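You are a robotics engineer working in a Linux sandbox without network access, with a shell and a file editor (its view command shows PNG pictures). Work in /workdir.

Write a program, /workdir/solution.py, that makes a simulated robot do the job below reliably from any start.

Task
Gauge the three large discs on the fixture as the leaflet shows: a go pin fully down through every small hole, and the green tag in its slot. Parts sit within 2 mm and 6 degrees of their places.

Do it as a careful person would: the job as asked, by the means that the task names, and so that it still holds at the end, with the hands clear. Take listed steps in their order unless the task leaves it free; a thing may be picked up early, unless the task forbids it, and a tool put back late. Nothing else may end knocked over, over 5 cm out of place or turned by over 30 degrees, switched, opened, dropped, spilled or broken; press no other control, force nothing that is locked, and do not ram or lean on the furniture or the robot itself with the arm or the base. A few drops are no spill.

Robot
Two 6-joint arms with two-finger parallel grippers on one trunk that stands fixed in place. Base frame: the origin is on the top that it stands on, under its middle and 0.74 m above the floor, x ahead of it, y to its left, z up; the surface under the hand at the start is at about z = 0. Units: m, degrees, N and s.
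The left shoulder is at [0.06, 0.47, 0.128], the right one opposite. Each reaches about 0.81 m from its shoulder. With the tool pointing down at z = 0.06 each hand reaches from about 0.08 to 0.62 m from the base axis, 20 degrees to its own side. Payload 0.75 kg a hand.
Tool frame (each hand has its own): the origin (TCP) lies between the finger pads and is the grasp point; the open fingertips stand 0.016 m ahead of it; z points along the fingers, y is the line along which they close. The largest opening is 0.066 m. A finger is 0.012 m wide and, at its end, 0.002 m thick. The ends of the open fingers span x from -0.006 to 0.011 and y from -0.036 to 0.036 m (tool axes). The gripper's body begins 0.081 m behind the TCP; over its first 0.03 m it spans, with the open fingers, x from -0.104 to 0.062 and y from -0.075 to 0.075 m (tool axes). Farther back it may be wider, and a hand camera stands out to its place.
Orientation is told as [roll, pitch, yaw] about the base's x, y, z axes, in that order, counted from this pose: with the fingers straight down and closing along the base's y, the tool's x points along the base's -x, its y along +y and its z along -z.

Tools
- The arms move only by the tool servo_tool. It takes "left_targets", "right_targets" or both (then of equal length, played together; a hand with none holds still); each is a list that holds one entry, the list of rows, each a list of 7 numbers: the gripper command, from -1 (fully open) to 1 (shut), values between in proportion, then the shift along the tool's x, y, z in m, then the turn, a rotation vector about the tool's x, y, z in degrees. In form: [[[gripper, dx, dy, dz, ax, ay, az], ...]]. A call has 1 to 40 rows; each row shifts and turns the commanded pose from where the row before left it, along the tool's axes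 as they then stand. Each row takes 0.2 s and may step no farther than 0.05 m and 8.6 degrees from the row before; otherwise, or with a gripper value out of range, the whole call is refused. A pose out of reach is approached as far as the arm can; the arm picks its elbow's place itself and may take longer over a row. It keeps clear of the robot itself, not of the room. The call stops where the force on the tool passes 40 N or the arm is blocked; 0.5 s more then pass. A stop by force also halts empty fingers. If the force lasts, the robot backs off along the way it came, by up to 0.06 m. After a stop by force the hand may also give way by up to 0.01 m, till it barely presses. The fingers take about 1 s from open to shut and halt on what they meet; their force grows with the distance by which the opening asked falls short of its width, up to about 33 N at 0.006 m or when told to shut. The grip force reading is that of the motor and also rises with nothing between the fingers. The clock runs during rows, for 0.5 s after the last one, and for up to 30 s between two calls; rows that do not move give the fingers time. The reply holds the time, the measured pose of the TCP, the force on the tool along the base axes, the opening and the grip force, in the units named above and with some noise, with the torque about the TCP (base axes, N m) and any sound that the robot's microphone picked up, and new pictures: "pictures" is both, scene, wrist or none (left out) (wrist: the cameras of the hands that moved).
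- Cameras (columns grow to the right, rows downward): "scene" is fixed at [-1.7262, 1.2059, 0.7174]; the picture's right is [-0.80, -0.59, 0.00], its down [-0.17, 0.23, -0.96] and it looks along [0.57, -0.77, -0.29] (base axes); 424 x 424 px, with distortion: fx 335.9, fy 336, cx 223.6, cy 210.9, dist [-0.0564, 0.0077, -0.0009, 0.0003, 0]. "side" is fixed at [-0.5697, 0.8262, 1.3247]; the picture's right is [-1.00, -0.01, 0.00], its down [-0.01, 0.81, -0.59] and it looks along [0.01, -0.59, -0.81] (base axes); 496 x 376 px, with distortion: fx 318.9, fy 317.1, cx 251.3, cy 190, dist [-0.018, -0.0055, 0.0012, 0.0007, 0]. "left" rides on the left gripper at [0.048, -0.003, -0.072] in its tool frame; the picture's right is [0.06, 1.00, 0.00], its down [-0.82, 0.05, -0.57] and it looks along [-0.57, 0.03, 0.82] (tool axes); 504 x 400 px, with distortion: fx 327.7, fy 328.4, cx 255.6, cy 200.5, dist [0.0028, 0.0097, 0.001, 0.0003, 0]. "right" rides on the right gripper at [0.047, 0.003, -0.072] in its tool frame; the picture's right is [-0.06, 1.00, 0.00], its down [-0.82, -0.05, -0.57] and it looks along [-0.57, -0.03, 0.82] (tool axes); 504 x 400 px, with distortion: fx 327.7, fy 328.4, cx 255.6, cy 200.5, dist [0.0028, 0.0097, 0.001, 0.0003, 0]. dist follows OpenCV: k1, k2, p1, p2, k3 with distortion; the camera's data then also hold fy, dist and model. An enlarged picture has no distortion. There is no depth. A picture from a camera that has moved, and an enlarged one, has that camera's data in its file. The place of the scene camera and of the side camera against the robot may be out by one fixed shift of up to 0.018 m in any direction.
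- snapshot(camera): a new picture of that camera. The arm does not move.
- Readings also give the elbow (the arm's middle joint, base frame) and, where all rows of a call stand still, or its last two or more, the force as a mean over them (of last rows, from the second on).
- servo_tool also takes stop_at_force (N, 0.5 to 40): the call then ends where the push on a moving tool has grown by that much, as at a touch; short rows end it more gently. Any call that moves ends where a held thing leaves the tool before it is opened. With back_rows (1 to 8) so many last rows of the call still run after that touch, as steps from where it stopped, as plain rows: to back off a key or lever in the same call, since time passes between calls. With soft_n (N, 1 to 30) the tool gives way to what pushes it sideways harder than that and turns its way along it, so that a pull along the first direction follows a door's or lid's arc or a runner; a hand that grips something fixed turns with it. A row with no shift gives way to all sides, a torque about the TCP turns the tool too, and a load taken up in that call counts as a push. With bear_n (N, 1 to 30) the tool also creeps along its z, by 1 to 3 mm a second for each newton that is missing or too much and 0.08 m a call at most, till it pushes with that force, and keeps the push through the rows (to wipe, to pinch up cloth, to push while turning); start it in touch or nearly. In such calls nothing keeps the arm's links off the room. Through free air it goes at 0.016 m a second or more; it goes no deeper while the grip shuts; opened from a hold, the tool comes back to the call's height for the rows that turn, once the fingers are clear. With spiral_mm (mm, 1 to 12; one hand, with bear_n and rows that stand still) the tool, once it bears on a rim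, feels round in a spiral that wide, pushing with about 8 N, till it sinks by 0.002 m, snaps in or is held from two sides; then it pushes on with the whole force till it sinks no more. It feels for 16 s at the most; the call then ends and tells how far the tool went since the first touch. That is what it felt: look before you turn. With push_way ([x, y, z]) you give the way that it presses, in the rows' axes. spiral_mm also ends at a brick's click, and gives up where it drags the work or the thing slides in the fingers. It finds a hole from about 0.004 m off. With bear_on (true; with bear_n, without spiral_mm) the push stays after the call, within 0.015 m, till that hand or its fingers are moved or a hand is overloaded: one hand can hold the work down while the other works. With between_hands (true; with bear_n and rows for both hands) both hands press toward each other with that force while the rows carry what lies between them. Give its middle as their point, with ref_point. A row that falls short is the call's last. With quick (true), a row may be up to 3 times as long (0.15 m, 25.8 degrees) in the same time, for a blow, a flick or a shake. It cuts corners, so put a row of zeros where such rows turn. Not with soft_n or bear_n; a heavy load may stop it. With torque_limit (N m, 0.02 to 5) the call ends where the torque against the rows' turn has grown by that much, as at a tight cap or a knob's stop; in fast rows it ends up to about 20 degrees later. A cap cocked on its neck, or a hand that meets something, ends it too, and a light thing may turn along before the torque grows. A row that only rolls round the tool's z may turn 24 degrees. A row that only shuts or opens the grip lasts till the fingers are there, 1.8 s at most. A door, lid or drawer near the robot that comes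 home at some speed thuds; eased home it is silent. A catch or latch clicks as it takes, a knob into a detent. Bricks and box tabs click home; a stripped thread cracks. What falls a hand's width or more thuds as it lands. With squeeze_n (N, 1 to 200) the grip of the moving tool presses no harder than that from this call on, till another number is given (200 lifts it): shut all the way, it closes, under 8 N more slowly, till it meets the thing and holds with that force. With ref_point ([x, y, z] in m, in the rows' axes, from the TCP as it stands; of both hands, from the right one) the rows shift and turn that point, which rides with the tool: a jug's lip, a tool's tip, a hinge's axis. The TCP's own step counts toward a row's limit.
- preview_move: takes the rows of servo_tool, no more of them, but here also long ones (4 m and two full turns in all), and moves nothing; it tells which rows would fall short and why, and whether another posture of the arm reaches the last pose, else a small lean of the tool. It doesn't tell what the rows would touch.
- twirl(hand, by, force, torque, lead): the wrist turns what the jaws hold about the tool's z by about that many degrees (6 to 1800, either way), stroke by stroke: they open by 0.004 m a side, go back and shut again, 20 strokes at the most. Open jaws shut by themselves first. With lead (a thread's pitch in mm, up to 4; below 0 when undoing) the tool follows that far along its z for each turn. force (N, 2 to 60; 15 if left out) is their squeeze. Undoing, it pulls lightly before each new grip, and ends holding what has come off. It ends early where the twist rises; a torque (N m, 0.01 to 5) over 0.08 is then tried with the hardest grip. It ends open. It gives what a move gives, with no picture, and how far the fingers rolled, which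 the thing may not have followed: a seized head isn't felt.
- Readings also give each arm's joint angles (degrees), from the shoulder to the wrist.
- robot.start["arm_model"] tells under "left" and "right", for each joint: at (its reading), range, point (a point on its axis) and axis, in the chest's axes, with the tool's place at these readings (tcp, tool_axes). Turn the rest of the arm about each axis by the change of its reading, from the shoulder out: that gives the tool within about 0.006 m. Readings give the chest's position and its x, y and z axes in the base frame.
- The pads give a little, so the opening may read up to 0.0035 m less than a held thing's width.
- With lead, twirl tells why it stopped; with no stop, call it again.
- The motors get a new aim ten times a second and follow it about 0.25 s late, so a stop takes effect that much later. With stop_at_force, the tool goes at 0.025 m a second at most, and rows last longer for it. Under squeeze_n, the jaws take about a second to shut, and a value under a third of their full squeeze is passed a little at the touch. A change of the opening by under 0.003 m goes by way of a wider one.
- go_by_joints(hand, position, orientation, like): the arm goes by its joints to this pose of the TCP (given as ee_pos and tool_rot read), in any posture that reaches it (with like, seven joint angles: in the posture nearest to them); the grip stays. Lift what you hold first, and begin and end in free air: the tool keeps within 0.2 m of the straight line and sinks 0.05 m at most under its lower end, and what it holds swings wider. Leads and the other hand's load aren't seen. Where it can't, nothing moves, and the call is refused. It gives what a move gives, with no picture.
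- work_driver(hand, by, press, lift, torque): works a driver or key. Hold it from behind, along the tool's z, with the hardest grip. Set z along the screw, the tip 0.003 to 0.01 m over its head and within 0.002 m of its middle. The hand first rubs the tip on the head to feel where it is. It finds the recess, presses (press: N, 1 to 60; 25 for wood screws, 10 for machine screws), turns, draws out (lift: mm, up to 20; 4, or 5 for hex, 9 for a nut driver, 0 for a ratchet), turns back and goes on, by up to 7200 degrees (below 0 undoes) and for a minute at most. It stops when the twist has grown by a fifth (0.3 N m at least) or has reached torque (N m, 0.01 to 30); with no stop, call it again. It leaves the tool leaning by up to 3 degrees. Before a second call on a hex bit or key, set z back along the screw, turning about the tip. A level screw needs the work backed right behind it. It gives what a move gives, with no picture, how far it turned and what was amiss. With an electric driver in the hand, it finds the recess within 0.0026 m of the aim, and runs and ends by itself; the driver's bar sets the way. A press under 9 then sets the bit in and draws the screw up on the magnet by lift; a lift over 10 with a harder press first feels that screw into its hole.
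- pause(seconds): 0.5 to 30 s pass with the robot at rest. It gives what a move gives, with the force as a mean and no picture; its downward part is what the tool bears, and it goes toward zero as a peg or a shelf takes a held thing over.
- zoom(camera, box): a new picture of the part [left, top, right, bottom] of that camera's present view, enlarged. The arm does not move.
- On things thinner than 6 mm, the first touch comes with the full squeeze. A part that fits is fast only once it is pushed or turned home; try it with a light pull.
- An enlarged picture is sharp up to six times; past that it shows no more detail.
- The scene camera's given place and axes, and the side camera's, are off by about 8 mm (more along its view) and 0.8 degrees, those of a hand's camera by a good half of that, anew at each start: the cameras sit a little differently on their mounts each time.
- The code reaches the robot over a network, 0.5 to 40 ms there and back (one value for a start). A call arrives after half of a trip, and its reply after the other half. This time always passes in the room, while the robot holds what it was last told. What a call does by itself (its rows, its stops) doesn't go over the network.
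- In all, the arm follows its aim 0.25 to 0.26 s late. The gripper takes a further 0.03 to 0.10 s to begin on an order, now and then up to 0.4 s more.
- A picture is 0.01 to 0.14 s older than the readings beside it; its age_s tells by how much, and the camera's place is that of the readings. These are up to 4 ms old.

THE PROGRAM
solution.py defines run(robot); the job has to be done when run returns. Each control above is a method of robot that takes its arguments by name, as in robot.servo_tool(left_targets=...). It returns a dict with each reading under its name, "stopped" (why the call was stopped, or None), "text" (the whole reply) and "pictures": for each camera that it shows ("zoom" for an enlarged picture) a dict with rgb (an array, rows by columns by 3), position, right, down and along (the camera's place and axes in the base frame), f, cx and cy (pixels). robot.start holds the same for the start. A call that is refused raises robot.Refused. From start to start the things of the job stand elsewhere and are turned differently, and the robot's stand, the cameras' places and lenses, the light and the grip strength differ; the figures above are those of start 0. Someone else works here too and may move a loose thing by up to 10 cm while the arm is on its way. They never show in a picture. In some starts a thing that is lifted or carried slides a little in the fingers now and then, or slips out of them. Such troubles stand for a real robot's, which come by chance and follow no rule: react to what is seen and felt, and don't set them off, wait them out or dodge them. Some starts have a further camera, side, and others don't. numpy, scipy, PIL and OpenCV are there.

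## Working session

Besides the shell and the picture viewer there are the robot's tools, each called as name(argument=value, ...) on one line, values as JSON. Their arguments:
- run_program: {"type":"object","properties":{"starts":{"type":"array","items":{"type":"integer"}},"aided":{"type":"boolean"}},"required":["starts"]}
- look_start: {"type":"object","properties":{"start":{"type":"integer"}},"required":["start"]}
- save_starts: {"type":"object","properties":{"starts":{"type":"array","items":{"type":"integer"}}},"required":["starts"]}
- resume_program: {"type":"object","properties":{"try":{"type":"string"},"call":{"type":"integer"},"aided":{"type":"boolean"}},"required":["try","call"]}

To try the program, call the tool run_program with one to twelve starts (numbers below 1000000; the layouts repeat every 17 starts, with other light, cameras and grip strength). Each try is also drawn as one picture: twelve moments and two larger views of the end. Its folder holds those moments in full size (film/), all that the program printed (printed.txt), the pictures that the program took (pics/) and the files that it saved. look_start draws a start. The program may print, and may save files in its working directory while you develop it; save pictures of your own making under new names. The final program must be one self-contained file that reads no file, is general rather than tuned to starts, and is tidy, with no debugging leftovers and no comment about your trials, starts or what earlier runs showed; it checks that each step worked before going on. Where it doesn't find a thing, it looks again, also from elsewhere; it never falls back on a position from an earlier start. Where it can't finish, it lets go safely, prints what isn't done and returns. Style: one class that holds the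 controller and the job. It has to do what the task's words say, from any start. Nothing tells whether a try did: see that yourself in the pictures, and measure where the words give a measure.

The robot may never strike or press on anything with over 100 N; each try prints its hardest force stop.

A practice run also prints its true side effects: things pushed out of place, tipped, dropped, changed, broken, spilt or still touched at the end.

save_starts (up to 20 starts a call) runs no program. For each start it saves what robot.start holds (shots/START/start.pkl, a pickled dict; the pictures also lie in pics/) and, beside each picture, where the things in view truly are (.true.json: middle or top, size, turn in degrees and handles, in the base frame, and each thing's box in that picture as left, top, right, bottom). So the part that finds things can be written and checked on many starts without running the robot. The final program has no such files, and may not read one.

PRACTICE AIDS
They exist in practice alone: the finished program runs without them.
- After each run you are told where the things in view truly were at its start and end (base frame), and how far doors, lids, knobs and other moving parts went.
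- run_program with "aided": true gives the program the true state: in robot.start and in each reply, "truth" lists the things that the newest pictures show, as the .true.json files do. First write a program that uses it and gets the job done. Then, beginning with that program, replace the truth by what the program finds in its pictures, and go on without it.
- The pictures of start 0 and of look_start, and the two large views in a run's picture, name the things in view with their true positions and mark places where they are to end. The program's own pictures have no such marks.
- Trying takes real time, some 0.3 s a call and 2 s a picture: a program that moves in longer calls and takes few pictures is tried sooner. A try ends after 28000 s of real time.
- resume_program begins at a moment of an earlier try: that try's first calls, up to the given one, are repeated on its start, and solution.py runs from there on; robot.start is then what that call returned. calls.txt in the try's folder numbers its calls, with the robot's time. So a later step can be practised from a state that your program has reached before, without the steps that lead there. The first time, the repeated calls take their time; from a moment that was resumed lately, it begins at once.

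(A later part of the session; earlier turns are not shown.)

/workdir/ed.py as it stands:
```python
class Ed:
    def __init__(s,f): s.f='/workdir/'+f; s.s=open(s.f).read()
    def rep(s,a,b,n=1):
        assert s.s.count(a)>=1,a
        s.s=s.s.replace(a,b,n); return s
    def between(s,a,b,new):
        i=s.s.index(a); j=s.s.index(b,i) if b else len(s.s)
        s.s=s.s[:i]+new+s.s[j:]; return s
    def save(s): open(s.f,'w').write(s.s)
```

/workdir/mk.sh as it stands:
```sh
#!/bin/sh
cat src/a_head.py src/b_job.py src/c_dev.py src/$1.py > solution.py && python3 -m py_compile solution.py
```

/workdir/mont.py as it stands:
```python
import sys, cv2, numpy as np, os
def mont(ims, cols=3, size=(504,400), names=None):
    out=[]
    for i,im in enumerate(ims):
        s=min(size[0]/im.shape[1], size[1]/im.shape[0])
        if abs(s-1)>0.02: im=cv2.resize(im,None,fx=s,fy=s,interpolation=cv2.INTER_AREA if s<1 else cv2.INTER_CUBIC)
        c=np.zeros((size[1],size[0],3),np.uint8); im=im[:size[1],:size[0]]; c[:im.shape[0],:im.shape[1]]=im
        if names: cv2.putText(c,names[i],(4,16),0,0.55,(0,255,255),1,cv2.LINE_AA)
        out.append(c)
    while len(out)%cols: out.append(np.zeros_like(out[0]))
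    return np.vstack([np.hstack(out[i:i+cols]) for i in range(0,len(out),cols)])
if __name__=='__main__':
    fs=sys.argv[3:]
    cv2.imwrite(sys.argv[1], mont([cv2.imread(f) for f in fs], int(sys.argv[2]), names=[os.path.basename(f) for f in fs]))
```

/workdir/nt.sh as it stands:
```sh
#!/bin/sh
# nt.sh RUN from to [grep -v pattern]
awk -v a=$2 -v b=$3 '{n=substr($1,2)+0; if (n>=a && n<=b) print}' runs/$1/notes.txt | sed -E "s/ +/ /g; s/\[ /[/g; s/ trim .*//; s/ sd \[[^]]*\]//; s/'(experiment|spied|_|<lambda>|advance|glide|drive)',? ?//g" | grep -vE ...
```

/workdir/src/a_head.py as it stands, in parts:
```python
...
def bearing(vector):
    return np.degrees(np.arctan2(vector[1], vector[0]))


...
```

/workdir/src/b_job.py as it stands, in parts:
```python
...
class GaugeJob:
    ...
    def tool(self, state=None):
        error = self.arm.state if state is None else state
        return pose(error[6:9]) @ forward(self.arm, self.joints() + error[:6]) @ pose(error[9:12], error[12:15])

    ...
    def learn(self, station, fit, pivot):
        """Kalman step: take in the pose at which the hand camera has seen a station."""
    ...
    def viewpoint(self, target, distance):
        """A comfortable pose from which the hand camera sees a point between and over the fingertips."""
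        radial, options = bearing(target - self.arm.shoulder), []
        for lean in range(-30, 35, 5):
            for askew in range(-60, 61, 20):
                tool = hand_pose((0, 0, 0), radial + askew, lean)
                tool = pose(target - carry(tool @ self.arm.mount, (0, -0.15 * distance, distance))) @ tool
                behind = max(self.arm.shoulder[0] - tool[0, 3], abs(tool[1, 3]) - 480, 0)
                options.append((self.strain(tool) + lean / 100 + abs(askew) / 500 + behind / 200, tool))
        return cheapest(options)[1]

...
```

View /workdir/runs/011_start33/film.png

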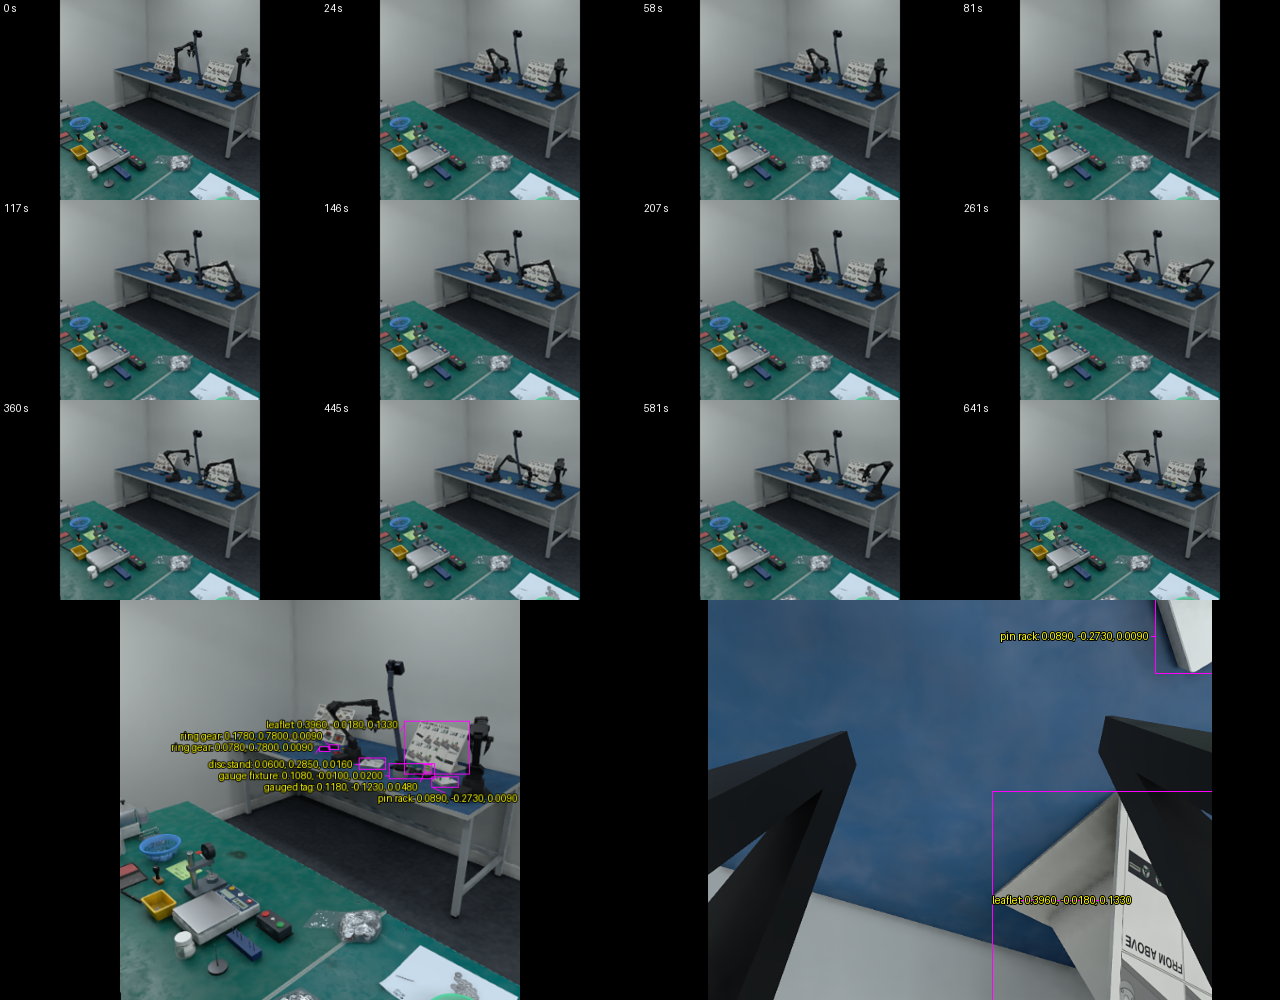

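```bash
cd /workdir && python3 - <<'EOF'
from ed import Ed
e=Ed('src/b_job.py')
e.rep('''behind = max(self.arm.shoulder[0] - tool[0, 3], abs(tool[1, 3]) - 480, 0)''','''outside = max(tool[0, 3] - max(target[0], 240), abs(tool[1, 3]) - 560, 0)''').rep('behind / 200','outside / 100').save()
EOF
./mk.sh e1; python3 fake.py | grep -v PLAN
```

```text
fixture [ 169.68 -247.09  261.74] 10.003517129579564 [ 64.84 -14.26  99.48  -1.33 104.69  -7.68]
rack [  -4.12 -298.84  300.97] 19.997579330819775 [ 88.75 -35.69 109.78  20.38 102.69 101.71]
fixture [-29.53 213.01 299.16] 14.995482986944921 [ 98.29 -15.59  94.23  15.3  102.01  89.11]
stand [-54.14 426.69 343.4 ] 25.001772257351945 [133.17 -53.02 108.88  16.04 103.79 147.24]
tries [3, 2, 2, 2, 3, 2, 2, 2, 3, 2, 2, 2, 2] not done []
calls 336 pictures 112 time 0.0
```

run_program(starts=[50,38], aided=true)

```text
start 50: the program ran to its end; ended at 604 s after 471 calls; force stops 0; side effects: none; picture: runs/012_start50/film.png
truly, at the start (base frame, m): gauged tag middle [0.111, 0.266, 0.041], turned -67.0 degrees; large flange disc middle [0.012, 0.309, 0.027], turned -15.0 degrees; large flange disc middle [0.043, 0.235, 0.027], turned 48.0 degrees; large flange disc middle [0.081, 0.338, 0.027], turned -59.0 degrees; pin rack middle [0.089, -0.273, 0.009], turned -116.0 degrees; leaflet middle [0.396, -0.018, 0.133], turned -99.0 degrees; gearbox cover middle [0.083, 0.635, 0.008], turned -86.0 degrees
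truly, at the end (base frame, m): gauged tag middle [0.118, -0.123, 0.048], turned -90.0 degrees; large flange disc middle [0.108, 0.02, 0.035], turned 0.0 degrees; go pin middle [0.1, -0.073, 0.044], turned -170.0 degrees; large flange disc middle [0.108, -0.06, 0.035], turned 120.0 degrees; go pin middle [0.124, -0.06, 0.044], turned -128.0 degrees; large flange disc middle [0.108, 0.1, 0.035], turned 0.0 degrees; pin rack middle [0.093, -0.27, 0.009], turned -114.0 degrees; disc stand middle [0.061, 0.286, 0.016], turned -67.0 degrees; gearbox cover middle [0.083, 0.635, 0.008], turned -86.0 degrees; ring gear middle [0.178, 0.78, 0.009], turned -98.0 degrees; leaflet middle [0.396, -0.018, 0.133], turned -99.0 degrees; ring gear middle [0.078, 0.78, 0.009], turned -84.0 degrees
tries [3, 3, 2, 2, 4, 2, 2, 2, 3, 2, 2, 2, 3] not done []
calls 471 pictures 127 time 604.1

start 38: the program ran to its end; ended at 562 s after 450 calls; force stops 0; side effects: none; picture: runs/012_start38/film.png
truly, at the start (base frame, m): gauged tag middle [0.251, 0.26, 0.041], turned -94.0 degrees; large flange disc middle [0.181, 0.344, 0.027], turned -42.0 degrees; large flange disc middle [0.176, 0.264, 0.027], turned 21.0 degrees; large flange disc middle [0.256, 0.338, 0.027], turned -86.0 degrees; leaflet middle [0.495, 0.11, 0.133], turned -97.0 degrees; gauge fixture middle [0.308, 0.04, 0.02], turned -90.0 degrees; disc stand middle [0.213, 0.301, 0.016], turned -94.0 degrees; pin rack middle [0.183, -0.244, 0.009], turned -125.0 degrees
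truly, at the end (base frame, m): gauged tag middle [0.318, -0.073, 0.048], turned -91.0 degrees; large flange disc middle [0.308, 0.07, 0.035], turned -120.0 degrees; go pin middle [0.3, -0.023, 0.044], turned -151.0 degrees; large flange disc middle [0.308, -0.01, 0.035], turned 0.0 degrees; large flange disc middle [0.308, 0.15, 0.035], turned -120.0 degrees; disc stand middle [0.213, 0.301, 0.016], turned -94.0 degrees; pin rack middle [0.184, -0.244, 0.009], turned -124.0 degrees; gearbox cover middle [0.283, 0.685, 0.008], turned -86.0 degrees; leaflet middle [0.495, 0.11, 0.133], turned -97.0 degrees; gauge fixture middle [0.308, 0.04, 0.02], turned -90.0 degrees
tries [3, 2, 2, 2, 3, 2, 2, 2, 3, 2, 2, 2, 2] not done []
calls 450 pictures 116 time 561.8
```

```bash
cd /workdir; cat > sm.py <<'EOF'
"""sm.py RUNGLOB: oddities and figures of runs"""
import sys,glob,re,numpy as np
for d in sorted(glob.glob('runs/'+sys.argv[1]+'*')):
    N=[re.sub(r' +',' ',l).replace('[ ','[') for l in open(d+'/notes.txt').read().splitlines()]; print('##',d); cur=''
    sh={k:[] for k in ('fixture','rack','stand','held','measure')}; land=0
    for l in N:
        if '=====' in l: cur=' '.join(l.split()[3:5])
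        m=re.search(r'see \w+ (\w+) (\d+) ([\d.]+)',l)
        if m: sh[m.group(1)].append(float(m.group(3)))
        m=re.search(r'held \w+ (SLID )?\d+ ([\d.]+) ([\d.]+)',l)
        if m: sh['held'].append(max(float(m.group(2)),float(m.group(3))))
        m=re.search(r'measure .*\] ([\d.]+) \[',l)
        if m: sh['measure'].append(float(m.group(1)))
        m=re.search(r'settle \w+ (\d+)',l)
        if m: land+=int(m.group(1))
        m=re.search(r'ease .* ([\d.]+) F(\d+)\)$',l); stall=m and float(m.group(1))>2.5
        if (cur and 'FIND' in l) or stall or re.search('FAIL|TEXT|STOP|False|SLID|LOST|Trace|SEARCH|LAY',l):
            print('  ',cur,re.sub(r"'(experiment|spied|_|<lambda>|advance|glide|drive|work|run)',? ?| trim.*",'',l)[:190])
    print('   shares',{k:(min(v),float(np.median(v).round(2))) for k,v in sh.items() if v},'landings',land)
EOF
python3 sm.py 012
```

```text
## runs/012_start38
   shares {'fixture': (0.66, 0.88), 'rack': (0.65, 0.81), 'stand': (0.89, 0.94), 'held': (0.79, 0.93), 'measure': (0.65, 0.92)} landings 63
## runs/012_start50
   pin 1 [63 p21] TRACK FAILED fixture 70 0.21
   pin 1 [63 p21] FIND fixture
   disc 2 [184 p51] ease (0.3 0.3 11.7 F2) (0.4 0.9 6.9 F8) (0.6 0.6 6.7 F19)
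   tag 1 [444 p122] ease (-0.6 0.2 17.8 F2) (-1.0 -0.1 14.4 F7) (-0.8 -0.9 14.0 F17)
   shares {'fixture': (0.8, 0.93), 'rack': (0.77, 0.87), 'stand': (0.83, 0.94), 'held': (0.7, 0.95), 'measure': (0.83, 0.94)} landings 65
```

```bash
cd /workdir && ./nt.sh 012_start50 0 12;  ./nt.sh 012_start50 58 75;  ./nt.sh 012_start50 170 198; ./nt.sh 012_start50 428 465; python3 show.py 012_start50 4 0.9 20 21 48 49 50 51 119 120 121 122 127 26
```

```text
[4 p2] FIND fixture
[6 p3] see right fixture 512 0.94 innov [-8.8 0.9 -5.6 0.3 2.6 0. ] at [105.3 -13.3 -1.8]
[6 p3] FIND rack
[8 p4] see right rack 479 0.83 innov [0.7 -5.3 2.3 -1.3 -0.4 -0.5] at [79.8 -280.6 64.5]
[9 p4] FIND fixture
[11 p5] see left fixture 754 0.94 innov [-0.5 9.8 -1.1 2.7 0.2 0.3] at [115.2 -9.9 5. ]
[11 p5] FIND stand
[58 p19] see right rack 197 0.96 innov [0.3 0. 0.3 0.2 0.1 -0.2] at [80.8 -275.4 63.2]
[60 p19] ease (0.0 0.0 -13.0 F4) (0.6 0.2 -5.7 F-6) (0.3 0.3 2.3 F-6)
[60 p19] ===== pin 1 from right t 83.2
[63 p21] held pin 35 0.81 0.4 moved [0. 0.4 -0. 0.9 -1.2 -0.2] foot [8. -0. 41.4] w 10.3
[63 p21] TRACK FAILED fixture 70 0.21
[63 p21] FIND fixture
[65 p22] see right fixture 450 0.96 innov [-2.1 1.3 0.2 0.4 0.6 0. ] at [102. -14.3 -0.7]
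[65 p22] ===== pin 1 from right t 91.0
[68 p24] held pin 34 0.79 0.81 moved [-0.1 0.4 -0.1 0.9 -1. -0.2] foot [8. -0.1 41.4] w 10.3
[68 p24] see right fixture 353 0.94 innov [3.1 -4.5 2.9 0.3 -0.1 0.1] at [100.4 -12.8 0.5]
[73 p24] settle True 4 from [-0.3 -1.7 -3.3] to [-0.5 -1.9 -1.6] [-0.5 -0.1 0.3]
[75 p26] held pin 32 0.74 0.72 moved [-0.3 0.5 0.1 1.3 -0.7 -0.4] foot [7.9 -0.2 41.5] w 10.3
[75 p26] see right fixture 313 0.93 innov [0.6 -0.4 1.1 -0.1 -0.2 0. ] at [100.4 -12.3 0.5]
[171 p46] ease (1.5 2.0 18.6 F4) (1.6 0.3 10.9 F5) (0.7 0.5 2.5 F5) (0.8 0.1 -1.5 F4)
[172 p46] fingers 0 42.8 32.8
[173 p47] see left stand 251 0.97 innov [-0.1 0.1 0.3 0.3 0.2 -0.1] at [55. 283.1 21.6]
[175 p47] ease (0.0 0.0 -12.9 F6) (-0.4 1.0 -5.8 F-7) (-0.8 0.3 1.8 F-7)
[175 p47] ===== disc 2 from left t 237.9
[178 p49] held disc 267 0.95 0.95 moved [0.2 0.1 -0.4 0.3 -0.7 -0.1] foot [1.4 0.1 10.8] w 42.8
[178 p49] see left fixture 292 0.94 innov [-1.5 1.3 0.1 0.2 -0.2 0. ] at [100.9 -12.3 -1. ]
[180 p49] settle True 1 from [-2. 2.6 1.2] to [-0.2 0.4 -1.2] [0.3 0.2 -0.3]
[182 p51] held disc 267 0.95 0.95 moved [0.2 0.1 -0.4 0.3 -0.5 -0.1] foot [1.5 0.1 10.8] w 42.8
[182 p51] see left fixture 138 0.99 innov [-0.4 0.3 -0.2 -0.2 0.3 -0.3] at [100.8 -12.2 -1.1]
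[182 p51] settle True 0 from [0.3 0.3 -1.2] to [0.3 0.3 -1.2] [0.6 0.3 -0.1]
[184 p51] ease (0.3 0.3 11.7 F2) (0.4 0.9 6.9 F8) (0.6 0.6 6.7 F19)
[185 p51] ease (-0.0 0.0 -7.7 F19) (-0.4 0.7 -0.9 F-8)
[185 p51] ===== disc 2 from left t 249.3
[188 p53] held disc 268 0.95 0.95 moved [0.2 0.1 -0.4 0.3 -0.6 -0.1] foot [1.5 0.1 10.7] w 42.8
[188 p53] see left fixture 282 0.97 innov [0.1 -0. 0.3 0.2 -0.2 0.2] at [100.4 -12.4 -1.1]
[190 p53] settle True 1 from [-1.4 1.2 0.7] to [0.1 -0.5 0.2] [0.2 0.1 0.2]
[192 p55] held disc 271 0.96 0.96 moved [0.2 0.1 -0.4 0.2 -0.6 -0.1] foot [1.4 0.1 10.8] w 42.8
[192 p55] see left fixture 128 0.99 innov [-0.5 0.2 -0.4 -0.1 0.2 -0.2] at [100.4 -12.3 -1.2]
[195 p55] settle True 3 from [0.6 -0.7 0.3] to [-0.7 0.2 0.6] [0. 0. 0.1]
[197 p55] ease (-0.8 0.2 13.6 F2) (-0.9 1.0 7.2 F4) (-0.5 -0.4 0.6 F8)
[198 p55] fingers 56.0 55.8 0.1
[429 p117] ease (-1.0 1.2 36.1 F5) (-0.0 0.8 27.7 F5) (0.1 1.2 21.2 F6) (0.5 1.0 12.4 F4) (1.5 -0.9 4.9 F5) (1.6 0.7 -0.7 F5)
[430 p117] fingers 0 1.2 32.9
[431 p118] see left stand 146 0.87 innov [-0. -0.8 -0.4 -0.4 -0. 0.1] at [56. 282.9 21.4]
[433 p118] ease (0.0 0.0 -13.1 F4) (0.2 0.5 -3.3 F-7) (0.5 0.0 1.5 F-6)
[433 p118] ===== tag 1 from left t 548.7
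[436 p120] held tag 116 0.95 0.95 moved [-0.2 0.1 0.2 -0.8 -0.4 -0.1] foot [-0.3 0.2 47.1] w 1.2
[436 p120] see left fixture 380 0.94 innov [0.2 0.1 0.3 -0. -0. 0.2] at [98.2 -13.4 -1.1]
[439 p120] settle True 2 from [-3.3 2.4 5.1] to [1. -0.1 0.1] [-0.4 -0.2 -0. ]
[441 p122] held tag 118 0.97 0.98 moved [-0.3 0.1 0.2 -0.7 -0.3 -0.2] foot [-0.4 0.2 47.2] w 1.2
[441 p122] see left fixture 230 0.98 innov [0.5 0.2 -0.4 0.1 -0.5 0.3] at [96.2 -13.8 -1.4]
[442 p122] settle True 1 from [1.2 0.2 0.4] to [-0.6 0.2 -0.7] [-0. -0.2 -0.2]
[444 p122] ease (-0.6 0.2 17.8 F2) (-1.0 -0.1 14.4 F7) (-0.8 -0.9 14.0 F17)
[445 p122] ease (-0.0 -0.0 -6.0 F17) (0.7 -0.2 3.8 F-6)
[445 p122] ===== tag 1 from left t 565.9
[448 p124] held tag 115 0.94 0.94 moved [-0.1 0.1 -0.1 -0.9 -0.9 -0.4] foot [-0.5 0.3 46.9] w 1.2
[448 p124] see left fixture 369 0.92 innov [-0.4 -0.2 0.4 -0.1 0.3 -0.2] at [96.9 -13.6 -1.4]
[454 p124] settle True 5 from [-1.8 -0.6 1.1] to [0.1 -0.2 2.1] [-0.2 0. -0.1]
[456 p126] held tag 121 0.99 0.98 moved [-0.4 0.1 0.2 -0.7 -0.3 -0.2] foot [-0.4 0.2 47.2] w 1.2
[456 p126] see left fixture 218 0.97 innov [0.7 0.3 -0.3 0. -0.5 0.3] at [94.4 -14. -1.7]
[460 p126] settle True 4 from [0.3 0.5 1.9] to [0.6 0.1 1.3] [0. -0. -0.1]
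[463 p126] ease (0.6 0.0 19.8 F1) (0.1 0.3 13.3 F4) (0.2 0.2 5.5 F4) (0.1 0.1 0.1 F6)
[464 p126] fingers 16.0 16.2 0.2
```

View /workdir/my/a.png

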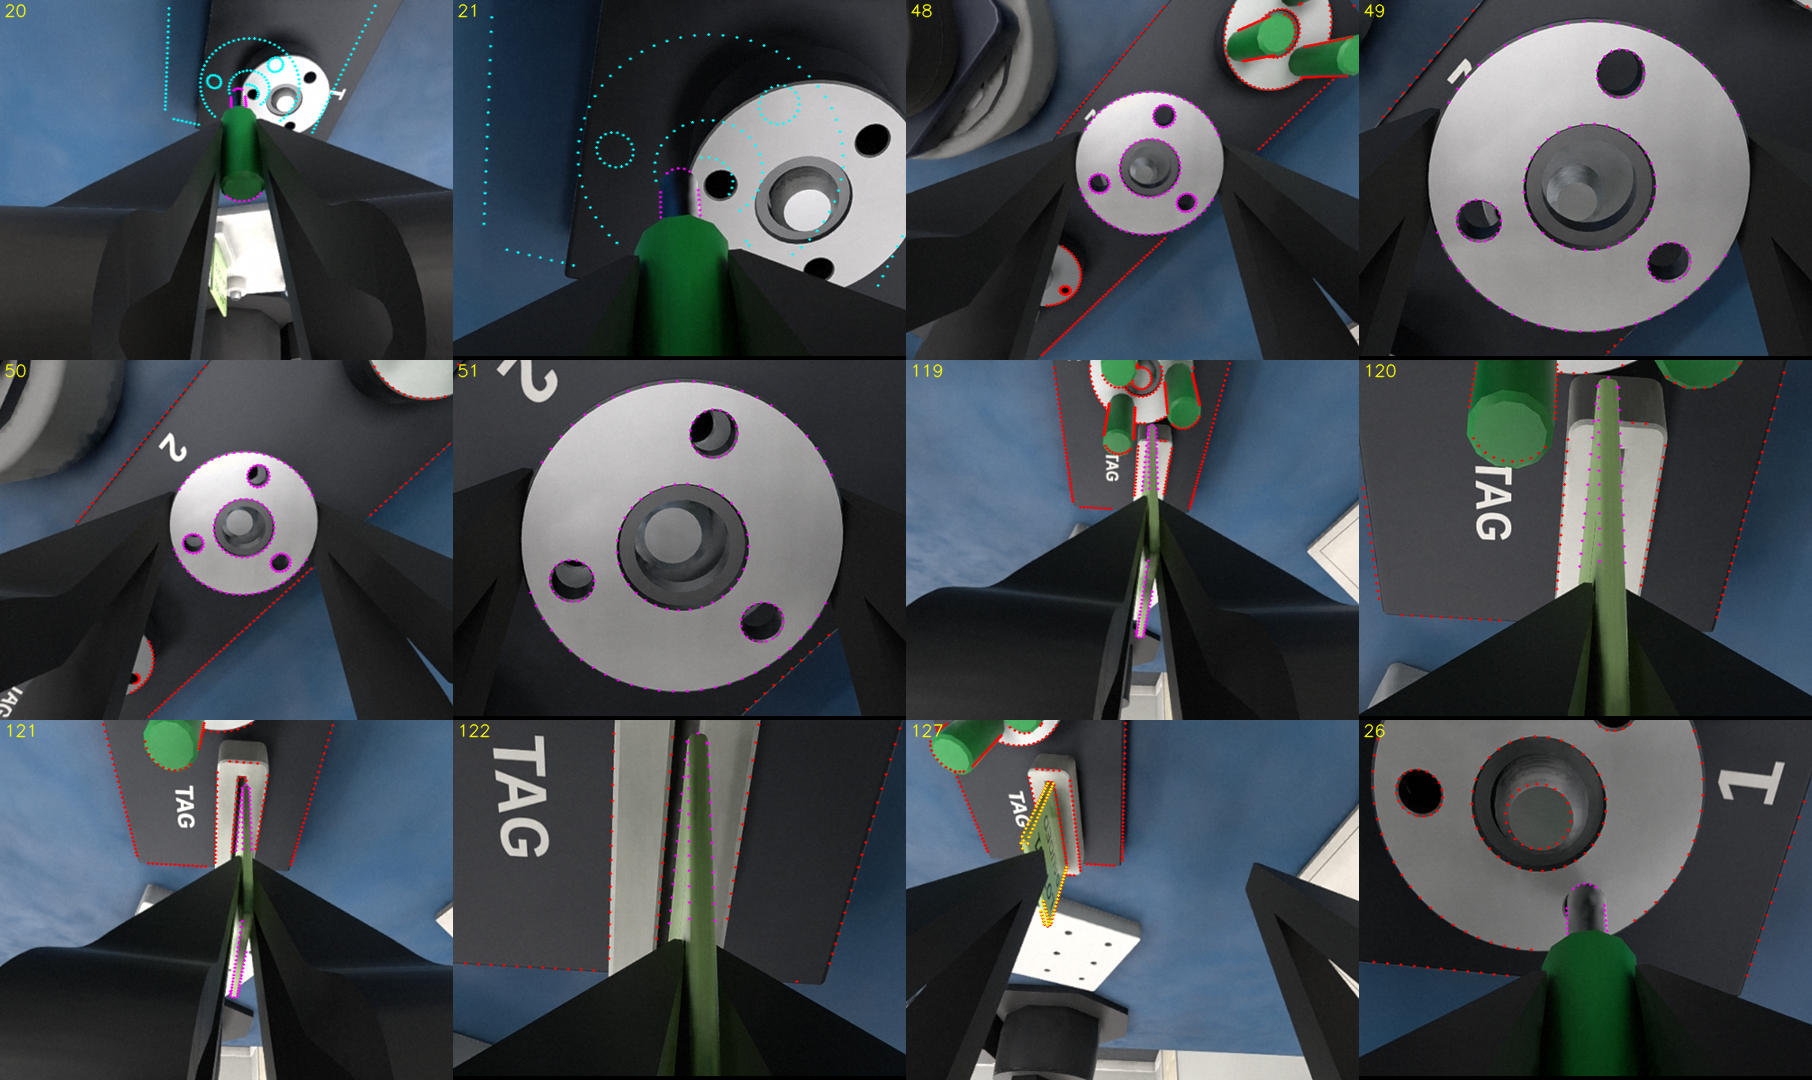

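```bash
cd /workdir && python3 - <<'EOF'
from ed import Ed
e=Ed('src/b_job.py')
e.between('''                for arm in self.arms:
                    if norm(arm.state''','''                return
            if norm(guesses''','''                self.arm.state[station.states] = (*place[:2, 3], bearing(place[:, 0]))
                self.arm.doubt[station.states, station.states] += 100.0 ** 2
                self.learn(station, fit, pivot)
                for arm in self.arms:
                    if station is not self.fixture or not arm.state[station.states].any():
                        arm.state[station.states] = self.arm.state[station.states]
''').save()
EOF
./mk.sh e1
```

```text
(no output)
```

run_program(starts=[3,7,9,10,11,12,13,14], aided=true)

```text
start 3: the program ran to its end; ended at 643 s after 493 calls; force stops 0; side effects: none; picture: runs/013_start3/film.png
truly, at the start (base frame, m): gauged tag middle [0.259, 0.24, 0.041], turned -84.0 degrees; large flange disc middle [0.177, 0.311, 0.027], turned -32.0 degrees; go pin middle [0.29, -0.311, 0.03], turned -99.0 degrees; go pin middle [0.285, -0.346, 0.03], turned -99.0 degrees; go pin middle [0.331, -0.281, 0.03], turned -99.0 degrees; go pin middle [0.326, -0.316, 0.03], turned -99.0 degrees; go pin middle [0.321, -0.352, 0.03], turned -99.0 degrees; large flange disc middle [0.252, 0.318, 0.027], turned -76.0 degrees; go pin middle [0.367, -0.286, 0.03], turned -99.0 degrees; go pin middle [0.362, -0.322, 0.03], turned -99.0 degrees; go pin middle [0.356, -0.357, 0.03], turned -99.0 degrees; leaflet middle [0.489, 0.081, 0.133], turned -80.0 degrees; pin rack middle [0.326, -0.316, 0.009], turned -99.0 degrees; gauge fixture middle [0.258, -0.01, 0.02], turned -90.0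 degrees; disc stand middle [0.216, 0.274, 0.016], turned -84.0 degrees
truly, at the end (base frame, m): gauged tag middle [0.268, -0.124, 0.048], turned -90.0 degrees; large flange disc middle [0.258, -0.06, 0.035], turned 0.0 degrees; large flange disc middle [0.258, 0.1, 0.035], turned -120.0 degrees; go pin middle [0.25, -0.074, 0.044], turned -46.0 degrees; go pin middle [0.274, -0.06, 0.044], turned -58.0 degrees; disc stand middle [0.216, 0.275, 0.016], turned -84.0 degrees; pin rack middle [0.325, -0.315, 0.009], turned -100.0 degrees; gearbox cover middle [0.233, 0.635, 0.008], turned -86.0 degrees; ring gear middle [0.228, 0.78, 0.009], turned -84.0 degrees; ring gear middle [0.328, 0.78, 0.009], turned -98.0 degrees; leaflet middle [0.489, 0.081, 0.133], turned -80.0 degrees; gauge fixture middle [0.258, -0.01, 0.02], turned -90.0 degrees
tries [3, 2, 2, 2, 3, 2, 2, 2, 3, 2, 2, 2, 3] not done []
calls 493 pictures 120 time 643.1

start 7: the program ran to its end; ended at 598 s after 467 calls; force stops 0; side effects: none; picture: runs/013_start7/film.png
truly, at the start (base frame, m): gauged tag middle [0.328, 0.313, 0.041], turned -114.0 degrees; large flange disc middle [0.291, 0.415, 0.027], turned -62.0 degrees; large flange disc middle [0.259, 0.342, 0.027], turned 1.0 degrees; large flange disc middle [0.36, 0.384, 0.027], turned -106.0 degrees; go pin middle [0.305, -0.202, 0.03], turned -103.0 degrees; go pin middle [0.297, -0.237, 0.03], turned -103.0 degrees; go pin middle [0.289, -0.272, 0.03], turned -103.0 degrees; leaflet middle [0.531, 0.092, 0.133], turned -94.0 degrees; gauge fixture middle [0.258, 0.04, 0.02], turned -90.0 degrees; pin rack middle [0.262, -0.229, 0.009], turned -103.0 degrees; disc stand middle [0.307, 0.364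, 0.016], turned -114.0 degrees
truly, at the end (base frame, m): gauged tag middle [0.268, -0.073, 0.048], turned -90.0 degrees; go pin middle [0.25, -0.024, 0.044], turned -71.0 degrees; disc stand middle [0.307, 0.364, 0.016], turned -114.0 degrees; pin rack middle [0.263, -0.226, 0.009], turned -104.0 degrees; thumb nut middle [0.328, 0.655, 0.008], turned -90.0 degrees; gearbox cover middle [0.233, 0.685, 0.008], turned -86.0 degrees; thumb nut middle [0.328, 0.72, 0.008], turned -90.0 degrees; gauge fixture middle [0.258, 0.04, 0.02], turned -90.0 degrees; leaflet middle [0.531, 0.092, 0.133], turned -94.0 degrees
tries [3, 2, 2, 2, 3, 2, 2, 2, 3, 2, 2, 2, 3] not done []
calls 467 pictures 120 time 598.0

start 9: the program ran to its end; ended at 528 s after 421 calls; force stops 0; side effects: none; picture: runs/013_start9/film.png
truly, at the start (base frame, m): gauged tag middle [0.307, 0.261, 0.041], turned -104.0 degrees; large flange disc middle [0.252, 0.355, 0.027], turned -52.0 degrees; large flange disc middle [0.233, 0.277, 0.027], turned 11.0 degrees; go pin middle [0.229, -0.29, 0.03], turned -68.0 degrees; large flange disc middle [0.325, 0.337, 0.027], turned -96.0 degrees; leaflet middle [0.489, 0.099, 0.133], turned -93.0 degrees; gauge fixture middle [0.258, -0.01, 0.02], turned -90.0 degrees; pin rack middle [0.243, -0.323, 0.009], turned -68.0 degrees; disc stand middle [0.277, 0.308, 0.016], turned -104.0 degrees
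truly, at the end (base frame, m): gauged tag middle [0.268, -0.123, 0.048], turned -90.0 degrees; large flange disc middle [0.258, 0.02, 0.035], turned -120.0 degrees; go pin middle [0.274, 0.1, 0.044], turned 60.0 degrees; go pin middle [0.25, 0.114, 0.044], turned 60.0 degrees; large flange disc middle [0.258, -0.06, 0.035], turned 0.0 degrees; go pin middle [0.274, 0.02, 0.044], turned -18.0 degrees; go pin middle [0.25, 0.034, 0.044], turned -41.0 degrees; large flange disc middle [0.258, 0.1, 0.035], turned -120.0 degrees; go pin middle [0.25, -0.074, 0.044], turned -8.0 degrees; go pin middle [0.274, -0.06, 0.044], turned -19.0 degrees; pin rack middle [0.244, -0.323, 0.009], turned -67.0 degrees; disc stand middle [0.277, 0.308, 0.016], turned -104.0 degrees; thumb nut middle [0.328, 0.605, 0.008], turned -90.0 degrees; gearbox cover middle [0.233, 0.635, 0.008], turned -86.0 degrees; thumb nut middle [0.328, 0.67, 0.008], turned -90.0 degrees; ring gear middle [0.228, 0.78, 0.009], turned -84.0 degrees
tries [3, 2, 2, 2, 3, 2, 2, 2, 3, 2, 2, 2, 2] not done []
calls 421 pictures 116 time 527.9

start 10: the program ran to its end; ended at 584 s after 452 calls; force stops 0; side effects: none; picture: runs/013_start10/film.png
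truly, at the start (base frame, m): gauged tag middle [0.251, 0.298, 0.041], turned -75.0 degrees; large flange disc middle [0.159, 0.355, 0.027], turned -23.0 degrees; large flange disc middle [0.179, 0.277, 0.027], turned 40.0 degrees; large flange disc middle [0.232, 0.374, 0.027], turned -67.0 degrees; leaflet middle [0.447, -0.054, 0.133], turned -80.0 degrees; gauge fixture middle [0.158, 0.04, 0.02], turned -90.0 degrees; disc stand middle [0.203, 0.325, 0.016], turned -75.0 degrees; pin rack middle [0.091, -0.257, 0.009], turned -106.0 degrees
truly, at the end (base frame, m): gauged tag middle [0.168, -0.073, 0.048], turned -90.0 degrees; large flange disc middle [0.158, 0.07, 0.035], turned -1.0 degrees; go pin middle [0.15, -0.024, 0.044], turned -90.0 degrees; large flange disc middle [0.158, -0.01, 0.035], turned 0.0 degrees; go pin middle [0.174, -0.01, 0.044], turned -99.0 degrees; large flange disc middle [0.158, 0.15, 0.035], turned -120.0 degrees; disc stand middle [0.203, 0.325, 0.016], turned -76.0 degrees; pin rack middle [0.092, -0.257, 0.009], turned -106.0 degrees; thumb nut middle [0.228, 0.655, 0.008], turned -90.0 degrees; gearbox cover middle [0.133, 0.685, 0.008], turned -86.0 degrees; thumb nut middle [0.228, 0.72, 0.008], turned -90.0 degrees; gauge fixture middle [0.158, 0.04, 0.02], turned -90.0 degrees; leaflet middle [0.447, -0.054, 0.133], turned -80.0 degrees
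tries [3, 2, 2, 2, 3, 2, 2, 2, 3, 2, 2, 2, 2] not done []
calls 452 pictures 116 time 584.3

start 11: the program ran to its end; ended at 527 s after 427 calls; force stops 0; side effects: none; picture: runs/013_start11/film.png
truly, at the start (base frame, m): gauged tag middle [0.217, 0.283, 0.041], turned -92.0 degrees; large flange disc middle [0.144, 0.363, 0.027], turned -40.0 degrees; large flange disc middle [0.142, 0.283, 0.027], turned 23.0 degrees; large flange disc middle [0.219, 0.361, 0.027], turned -84.0 degrees; leaflet middle [0.404, 0.073, 0.133], turned -91.0 degrees; gauge fixture middle [0.158, -0.01, 0.02], turned -90.0 degrees; disc stand middle [0.178, 0.322, 0.016], turned -92.0 degrees; pin rack middle [0.062, -0.271, 0.009], turned -91.0 degrees
truly, at the end (base frame, m): gauged tag middle [0.168, -0.123, 0.048], turned -90.0 degrees; large flange disc middle [0.158, 0.02, 0.035], turned -120.0 degrees; go pin middle [0.174, -0.06, 0.044], turned -110.0 degrees; large flange disc middle [0.158, -0.06, 0.035], turned 0.0 degrees; large flange disc middle [0.158, 0.1, 0.035], turned -120.0 degrees; go pin middle [0.15, -0.074, 0.044], turned -129.0 degrees; disc stand middle [0.178, 0.322, 0.016], turned -92.0 degrees; pin rack middle [0.063, -0.27, 0.009], turned -91.0 degrees; gearbox cover middle [0.133, 0.635, 0.008], turned -86.0 degrees; leaflet middle [0.404, 0.073, 0.133], turned -91.0 degrees; ring gear middle [0.228, 0.78, 0.009], turned -98.0 degrees; ring gear middle [0.128, 0.78, 0.009], turned -84.0 degrees; gauge fixture middle [0.158, -0.01, 0.02], turned -90.0 degrees
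tries [3, 2, 2, 2, 3, 2, 2, 2, 3, 2, 2, 2, 2] not done []
calls 427 pictures 116 time 527.4

start 12: the program ran to its end; ended at 749 s after 597 calls; force stops 0; side effects: hg tag is still touched; picture: runs/013_start12/film.png
truly, at the start (base frame, m): gauged tag middle [0.074, 0.2, 0.041], turned -123.0 degrees; pin rack middle [0.128, -0.314, 0.009], turned -82.0 degrees; gearbox cover middle [0.133, 0.585, 0.008], turned -86.0 degrees; ring gear middle [0.228, 0.73, 0.009], turned -98.0 degrees; gauge fixture middle [0.158, -0.06, 0.02], turned -90.0 degrees
truly, at the end (base frame, m): gauged tag middle [0.227, 0.409, 0.175], turned -29.0 degrees; go pin middle [0.15, -0.124, 0.044], turned -68.0 degrees; pin rack middle [0.128, -0.313, 0.009], turned -82.0 degrees; gearbox cover middle [0.133, 0.585, 0.008], turned -86.0 degrees; disc stand middle [0.062, 0.252, 0.016], turned -123.0 degrees; ring gear middle [0.228, 0.73, 0.009], turned -98.0 degrees; ring gear middle [0.128, 0.73, 0.009], turned -84.0 degrees; gauge fixture middle [0.158, -0.06, 0.02], turned -90.0 degrees; leaflet middle [0.414, 0.053, 0.133], turned -99.0 degrees
tries [3, 2, 5, 2, 3, 2, 2, 2, 3, 6, 3, 2, 7] not done ['tag 1']
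calls 597 pictures 167 time 749.4

start 13: the program ran to its end; ended at 675 s after 519 calls; force stops 0; side effects: hg tag is still touched; picture: runs/013_start13/film.png
truly, at the start (base frame, m): gauged tag middle [0.23, 0.218, 0.041], turned -84.0 degrees; large flange disc middle [0.147, 0.287, 0.027], turned -32.0 degrees; go pin middle [0.251, -0.322, 0.03], turned -94.0 degrees; go pin middle [0.249, -0.358, 0.03], turned -94.0 degrees; go pin middle [0.246, -0.394, 0.03], turned -94.0 degrees; large flange disc middle [0.156, 0.208, 0.027], turned 31.0 degrees; go pin middle [0.287, -0.325, 0.03], turned -94.0 degrees; go pin middle [0.285, -0.361, 0.03], turned -94.0 degrees; go pin middle [0.282, -0.397, 0.03], turned -94.0 degrees; large flange disc middle [0.222, 0.295, 0.027], turned -76.0 degrees; go pin middle [0.323, -0.328, 0.03], turned -94.0 degrees; go pin middle [0.32, -0.364, 0.03], turned -94.0 degrees; go pin middle [0.318, -0.399, 0.03], turned -94.0 degrees; thumb nut middle [0.328, 0.555, 0.008], turned -90.0 degrees; thumb nut middle [0.328, 0.62, 0.008], turned -90.0 degrees; gearbox cover middle [0.233, 0.585, 0.008], turned -86.0 degrees
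truly, at the end (base frame, m): gauged tag middle [0.213, 0.4, 0.173], turned -31.0 degrees; large flange disc middle [0.258, -0.03, 0.035], turned 0.0 degrees; large flange disc middle [0.258, -0.11, 0.035], turned 0.0 degrees; go pin middle [0.274, -0.03, 0.044], turned -13.0 degrees; large flange disc middle [0.258, 0.05, 0.035], turned -120.0 degrees; go pin middle [0.25, -0.124, 0.044], turned -101.0 degrees; go pin middle [0.274, -0.11, 0.044], turned -41.0 degrees; go pin middle [0.25, -0.044, 0.044], turned -80.0 degrees; pin rack middle [0.285, -0.36, 0.009], turned -94.0 degrees; disc stand middle [0.187, 0.25, 0.016], turned -84.0 degrees; gearbox cover middle [0.233, 0.585, 0.008], turned -86.0 degrees; thumb nut middle [0.328, 0.555, 0.008], turned -90.0 degrees; thumb nut middle [0.328, 0.62, 0.008], turned -90.0 degrees; ring gear middle [0.228, 0.73, 0.009], turned -84.0 degrees; ring gear middle [0.328, 0.73, 0.009], turned -98.0 degrees; gauge fixture middle [0.258, -0.06, 0.02], turned -90.0 degrees
tries [3, 2, 2, 2, 3, 2, 2, 2, 3, 2, 2, 2, 7] not done ['tag 1']
calls 519 pictures 135 time 674.9

start 14: the program ran to its end; ended at 543 s after 438 calls; force stops 0; side effects: none; picture: runs/013_start14/film.png
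truly, at the start (base frame, m): gauged tag middle [0.256, 0.317, 0.041], turned -99.0 degrees; large flange disc middle [0.193, 0.405, 0.027], turned -47.0 degrees; large flange disc middle [0.181, 0.326, 0.027], turned 16.0 degrees; large flange disc middle [0.268, 0.394, 0.027], turned -91.0 degrees; go pin middle [0.3, -0.219, 0.03], turned -95.0 degrees; go pin middle [0.297, -0.255, 0.03], turned -95.0 degrees; go pin middle [0.293, -0.29, 0.03], turned -95.0 degrees; leaflet middle [0.437, 0.062, 0.133], turned -88.0 degrees; pin rack middle [0.261, -0.251, 0.009], turned -95.0 degrees; gauge fixture middle [0.158, 0.04, 0.02], turned -90.0 degrees; disc stand middle [0.222, 0.36, 0.016], turned -99.0 degrees
truly, at the end (base frame, m): gauged tag middle [0.168, -0.072, 0.048], turned -90.0 degrees; large flange disc middle [0.158, 0.07, 0.035], turned -120.0 degrees; large flange disc middle [0.158, -0.01, 0.035], turned 0.0 degrees; go pin middle [0.15, -0.023, 0.044], turned -99.0 degrees; disc stand middle [0.222, 0.36, 0.016], turned -99.0 degrees; pin rack middle [0.262, -0.25, 0.009], turned -95.0 degrees; gearbox cover middle [0.133, 0.685, 0.008], turned -86.0 degrees; thumb nut middle [0.228, 0.72, 0.008], turned -90.0 degrees; gauge fixture middle [0.158, 0.04, 0.02], turned -90.0 degrees; leaflet middle [0.437, 0.062, 0.133], turned -88.0 degrees
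tries [3, 2, 2, 2, 3, 2, 2, 2, 3, 2, 2, 2, 2] not done []
calls 438 pictures 116 time 542.8
```

```bash
cd /workdir; python3 sm.py 013
```

```text
## runs/013_start10
   shares {'fixture': (0.8, 0.92), 'rack': (0.77, 0.89), 'stand': (0.84, 0.93), 'held': (0.79, 0.92), 'measure': (0.82, 0.91)} landings 72
## runs/013_start11
   shares {'fixture': (0.7, 0.9), 'rack': (0.7, 0.78), 'stand': (0.88, 0.94), 'held': (0.7, 0.91), 'measure': (0.69, 0.93)} landings 45
## runs/013_start12
   pin 1 [81 p24] measure pin 1 False 0 [0. 0. 0. 0.] 0.0 [0. 0. 0. 0. 0. 0.]
   pin 2 [110 p31] ease (-0.0 0.5 24.0 F3) (-0.6 -0.1 18.2 F12)
   pin 2 [122 p35] ease (-0.3 -0.1 22.2 F1) (-0.3 -1.1 18.0 F9) (-1.9 1.7 11.7 F9) (-2.3 4.0 9.1 F14)
   pin 2 [131 p39] held pin SLID 20 0.45 0.65 moved [-2.9 0.7 -3.2 -1.3 -0.5 -0.1] foot [-1.1 1. 38.6] w 10.6
   pin 2 [137 p39] ease (0.1 -0.0 24.7 F3) (-0.3 -0.7 17.8 F7) (-1.5 3.6 15.7 F13)
   pin 2 [157 p44] measure pin 2 False 20 [0.41 0.37 0.37 0.22] 0.41 [0. 0. 0. 0. 0. -10.]
   pin 7 [363 p103] ease (0.4 -0.4 22.2 F2) (-0.5 -0.3 17.8 F11)
   pin 7 [372 p107] ease (0.1 -0.4 22.1 F2) (-0.3 0.5 17.8 F11)
   pin 7 [385 p111] ease (-0.0 0.4 23.5 F2) (-1.0 0.2 18.1 F9) (-1.4 5.8 16.0 F16)
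   pin 7 [389 p113] held pin SLID 36 0.5 0.59 moved [4.9 -0.3 4.4 0.6 1.3 -0.1] foot [13.7 -0.3 45.7] w 10.6
   pin 7 [397 p115] ease (0.3 -0.3 22.5 F2) (0.4 -0.5 15.0 F4) (0.1 0.2 10.2 F10) (-1.9 5.8 7.2 F14)
   pin 7 [403 p117] held pin SLID 49 0.45 0.59 moved [14.6 -6.7 -4.6 2.4 -13.4 -7.8] foot [19.1 -9.6 42.6] w 10.6
   pin 7 [406 p119] held pin SLID 61 0.46 0.64 moved [4.4 1.1 1.2 -3.4 1.8 4.7] foot [25.3 -5. 43.7] w 10.6
   pin 7 [419 p120] measure pin 7 False 12 [0.39 0.3 0.33 0.31] 0.39 [0. 0. 0. 0. 0. -60.]
   pin 8 [443 p127] ease (0.1 -0.3 22.6 F3) (-0.6 0.0 15.2 F3) (-1.5 1.8 12.6 F12)
   tag 1 [523 p147] ease (-0.8 0.3 16.8 F3) (-0.7 0.0 14.3 F5) (-0.2 -0.6 14.1 F16)
   tag 1 [540 p151] ease (-0.6 0.3 16.2 F2) (-0.2 -0.6 14.3 F5) (0.2 -1.0 13.9 F14)
   tag 1 [555 p155] ease (-0.0 -0.5 18.0 F3) (0.5 -1.3 16.4 F8) (0.6 -1.2 14.9 F15)
   tag 1 [568 p159] ease (-0.1 -0.3 19.4 F2) (0.3 -0.5 14.9 F11)
   tag 1 [582 p163] ease (-0.1 -0.6 18.2 F3) (0.4 -0.6 15.0 F6) (0.8 -0.8 14.6 F16)
   tag 1 [595 p167] ease (0.2 -0.8 19.2 F0) (0.4 -0.3 14.6 F9) (0.8 -0.3 14.5 F15)
   shares {'fixture': (0.63, 0.91), 'rack': (0.78, 0.84), 'stand': (0.9, 0.96), 'held': (0.0, 0.88), 'measure': (0.0, 0.94)} landings 104
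## runs/013_start13
   pin 4 [198 p55] held pin SLID 58 0.34 0.98 moved [1.9 -0. 4.4 0.6 2.5 -0.2] foot [15.1 -0.2 44. ] w 10.5
   tag 1 [445 p115] ease (-0.8 -0.3 18.6 F1) (-0.7 0.4 14.4 F4) (-0.0 -0.6 13.9 F13)
   tag 1 [449 p117] held tag SLID 88 0.82 0.97 moved [2.8 -0.5 -3.1 -1.1 7.2 0.4] foot [19.9 0.1 41.3] w 1.3
   tag 1 [458 p119] ease (0.2 0.5 17.6 F2) (0.6 -0.7 14.9 F5) (0.6 -2.6 14.5 F10) (1.1 -3.4 14.2 F15)
   tag 1 [470 p123] ease (0.6 0.2 16.8 F2) (0.9 -0.4 16.8 F6) (1.4 -2.9 16.6 F11)
   tag 1 [489 p127] ease (-0.7 0.8 18.1 F2) (0.2 -0.0 14.6 F4) (0.7 -2.1 14.3 F7) (0.9 -3.8 14.1 F13)
   tag 1 [502 p131] ease (-0.1 -0.3 19.3 F2) (-0.8 -1.2 16.5 F7) (-0.0 -3.1 16.8 F11)
   tag 1 [517 p135] ease (-0.2 0.2 20.0 F2) (-0.1 -0.2 14.9 F5) (0.1 -2.4 14.5 F10) (0.7 -3.9 14.2 F15)
   shares {'fixture': (0.78, 0.94), 'rack': (0.72, 0.88), 'stand': (0.86, 0.93), 'held': (0.83, 0.94), 'measure': (0.81, 0.94)} landings 93
## runs/013_start14
   disc 2 [164 p46] held disc SLID 248 0.12 0.9 moved [2.7 -0. 3.9 0.1 0.3 -1.7] foot [4.3 0. 15. ] w 42.8
   disc 3 [296 p80] held disc SLID 269 0.33 0.94 moved [0.1 0. 7.6 0. -0.3 0.6] foot [3.2 0.1 18.7] w 42.8
   shares {'fixture': (0.78, 0.94), 'rack': (0.8, 0.85), 'stand': (0.8, 0.92), 'held': (0.69, 0.94), 'measure': (0.87, 0.96)} landings 51
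## runs/013_start3
   tag 1 [468 p115] ease (1.0 -1.7 20.7 F3) (0.7 -0.6 14.3 F7) (0.8 -1.4 14.2 F14)
   shares {'fixture': (0.75, 0.9), 'rack': (0.79, 0.86), 'stand': (0.85, 0.91), 'held': (0.8, 0.91), 'measure': (0.84, 0.91)} landings 97
## runs/013_start7
   tag 1 [448 p115] ease (-0.3 0.4 17.3 F2) (-0.5 -0.5 13.8 F5) (0.7 -3.6 13.3 F12)
   shares {'fixture': (0.8, 0.93), 'rack': (0.74, 0.86), 'stand': (0.85, 0.96), 'held': (0.78, 0.94), 'measure': (0.9, 0.96)} landings 73
## runs/013_start9
   shares {'fixture': (0.76, 0.91), 'rack': (0.76, 0.86), 'stand': (0.88, 0.94), 'held': (0.82, 0.94), 'measure': (0.82, 0.95)} landings 35
```

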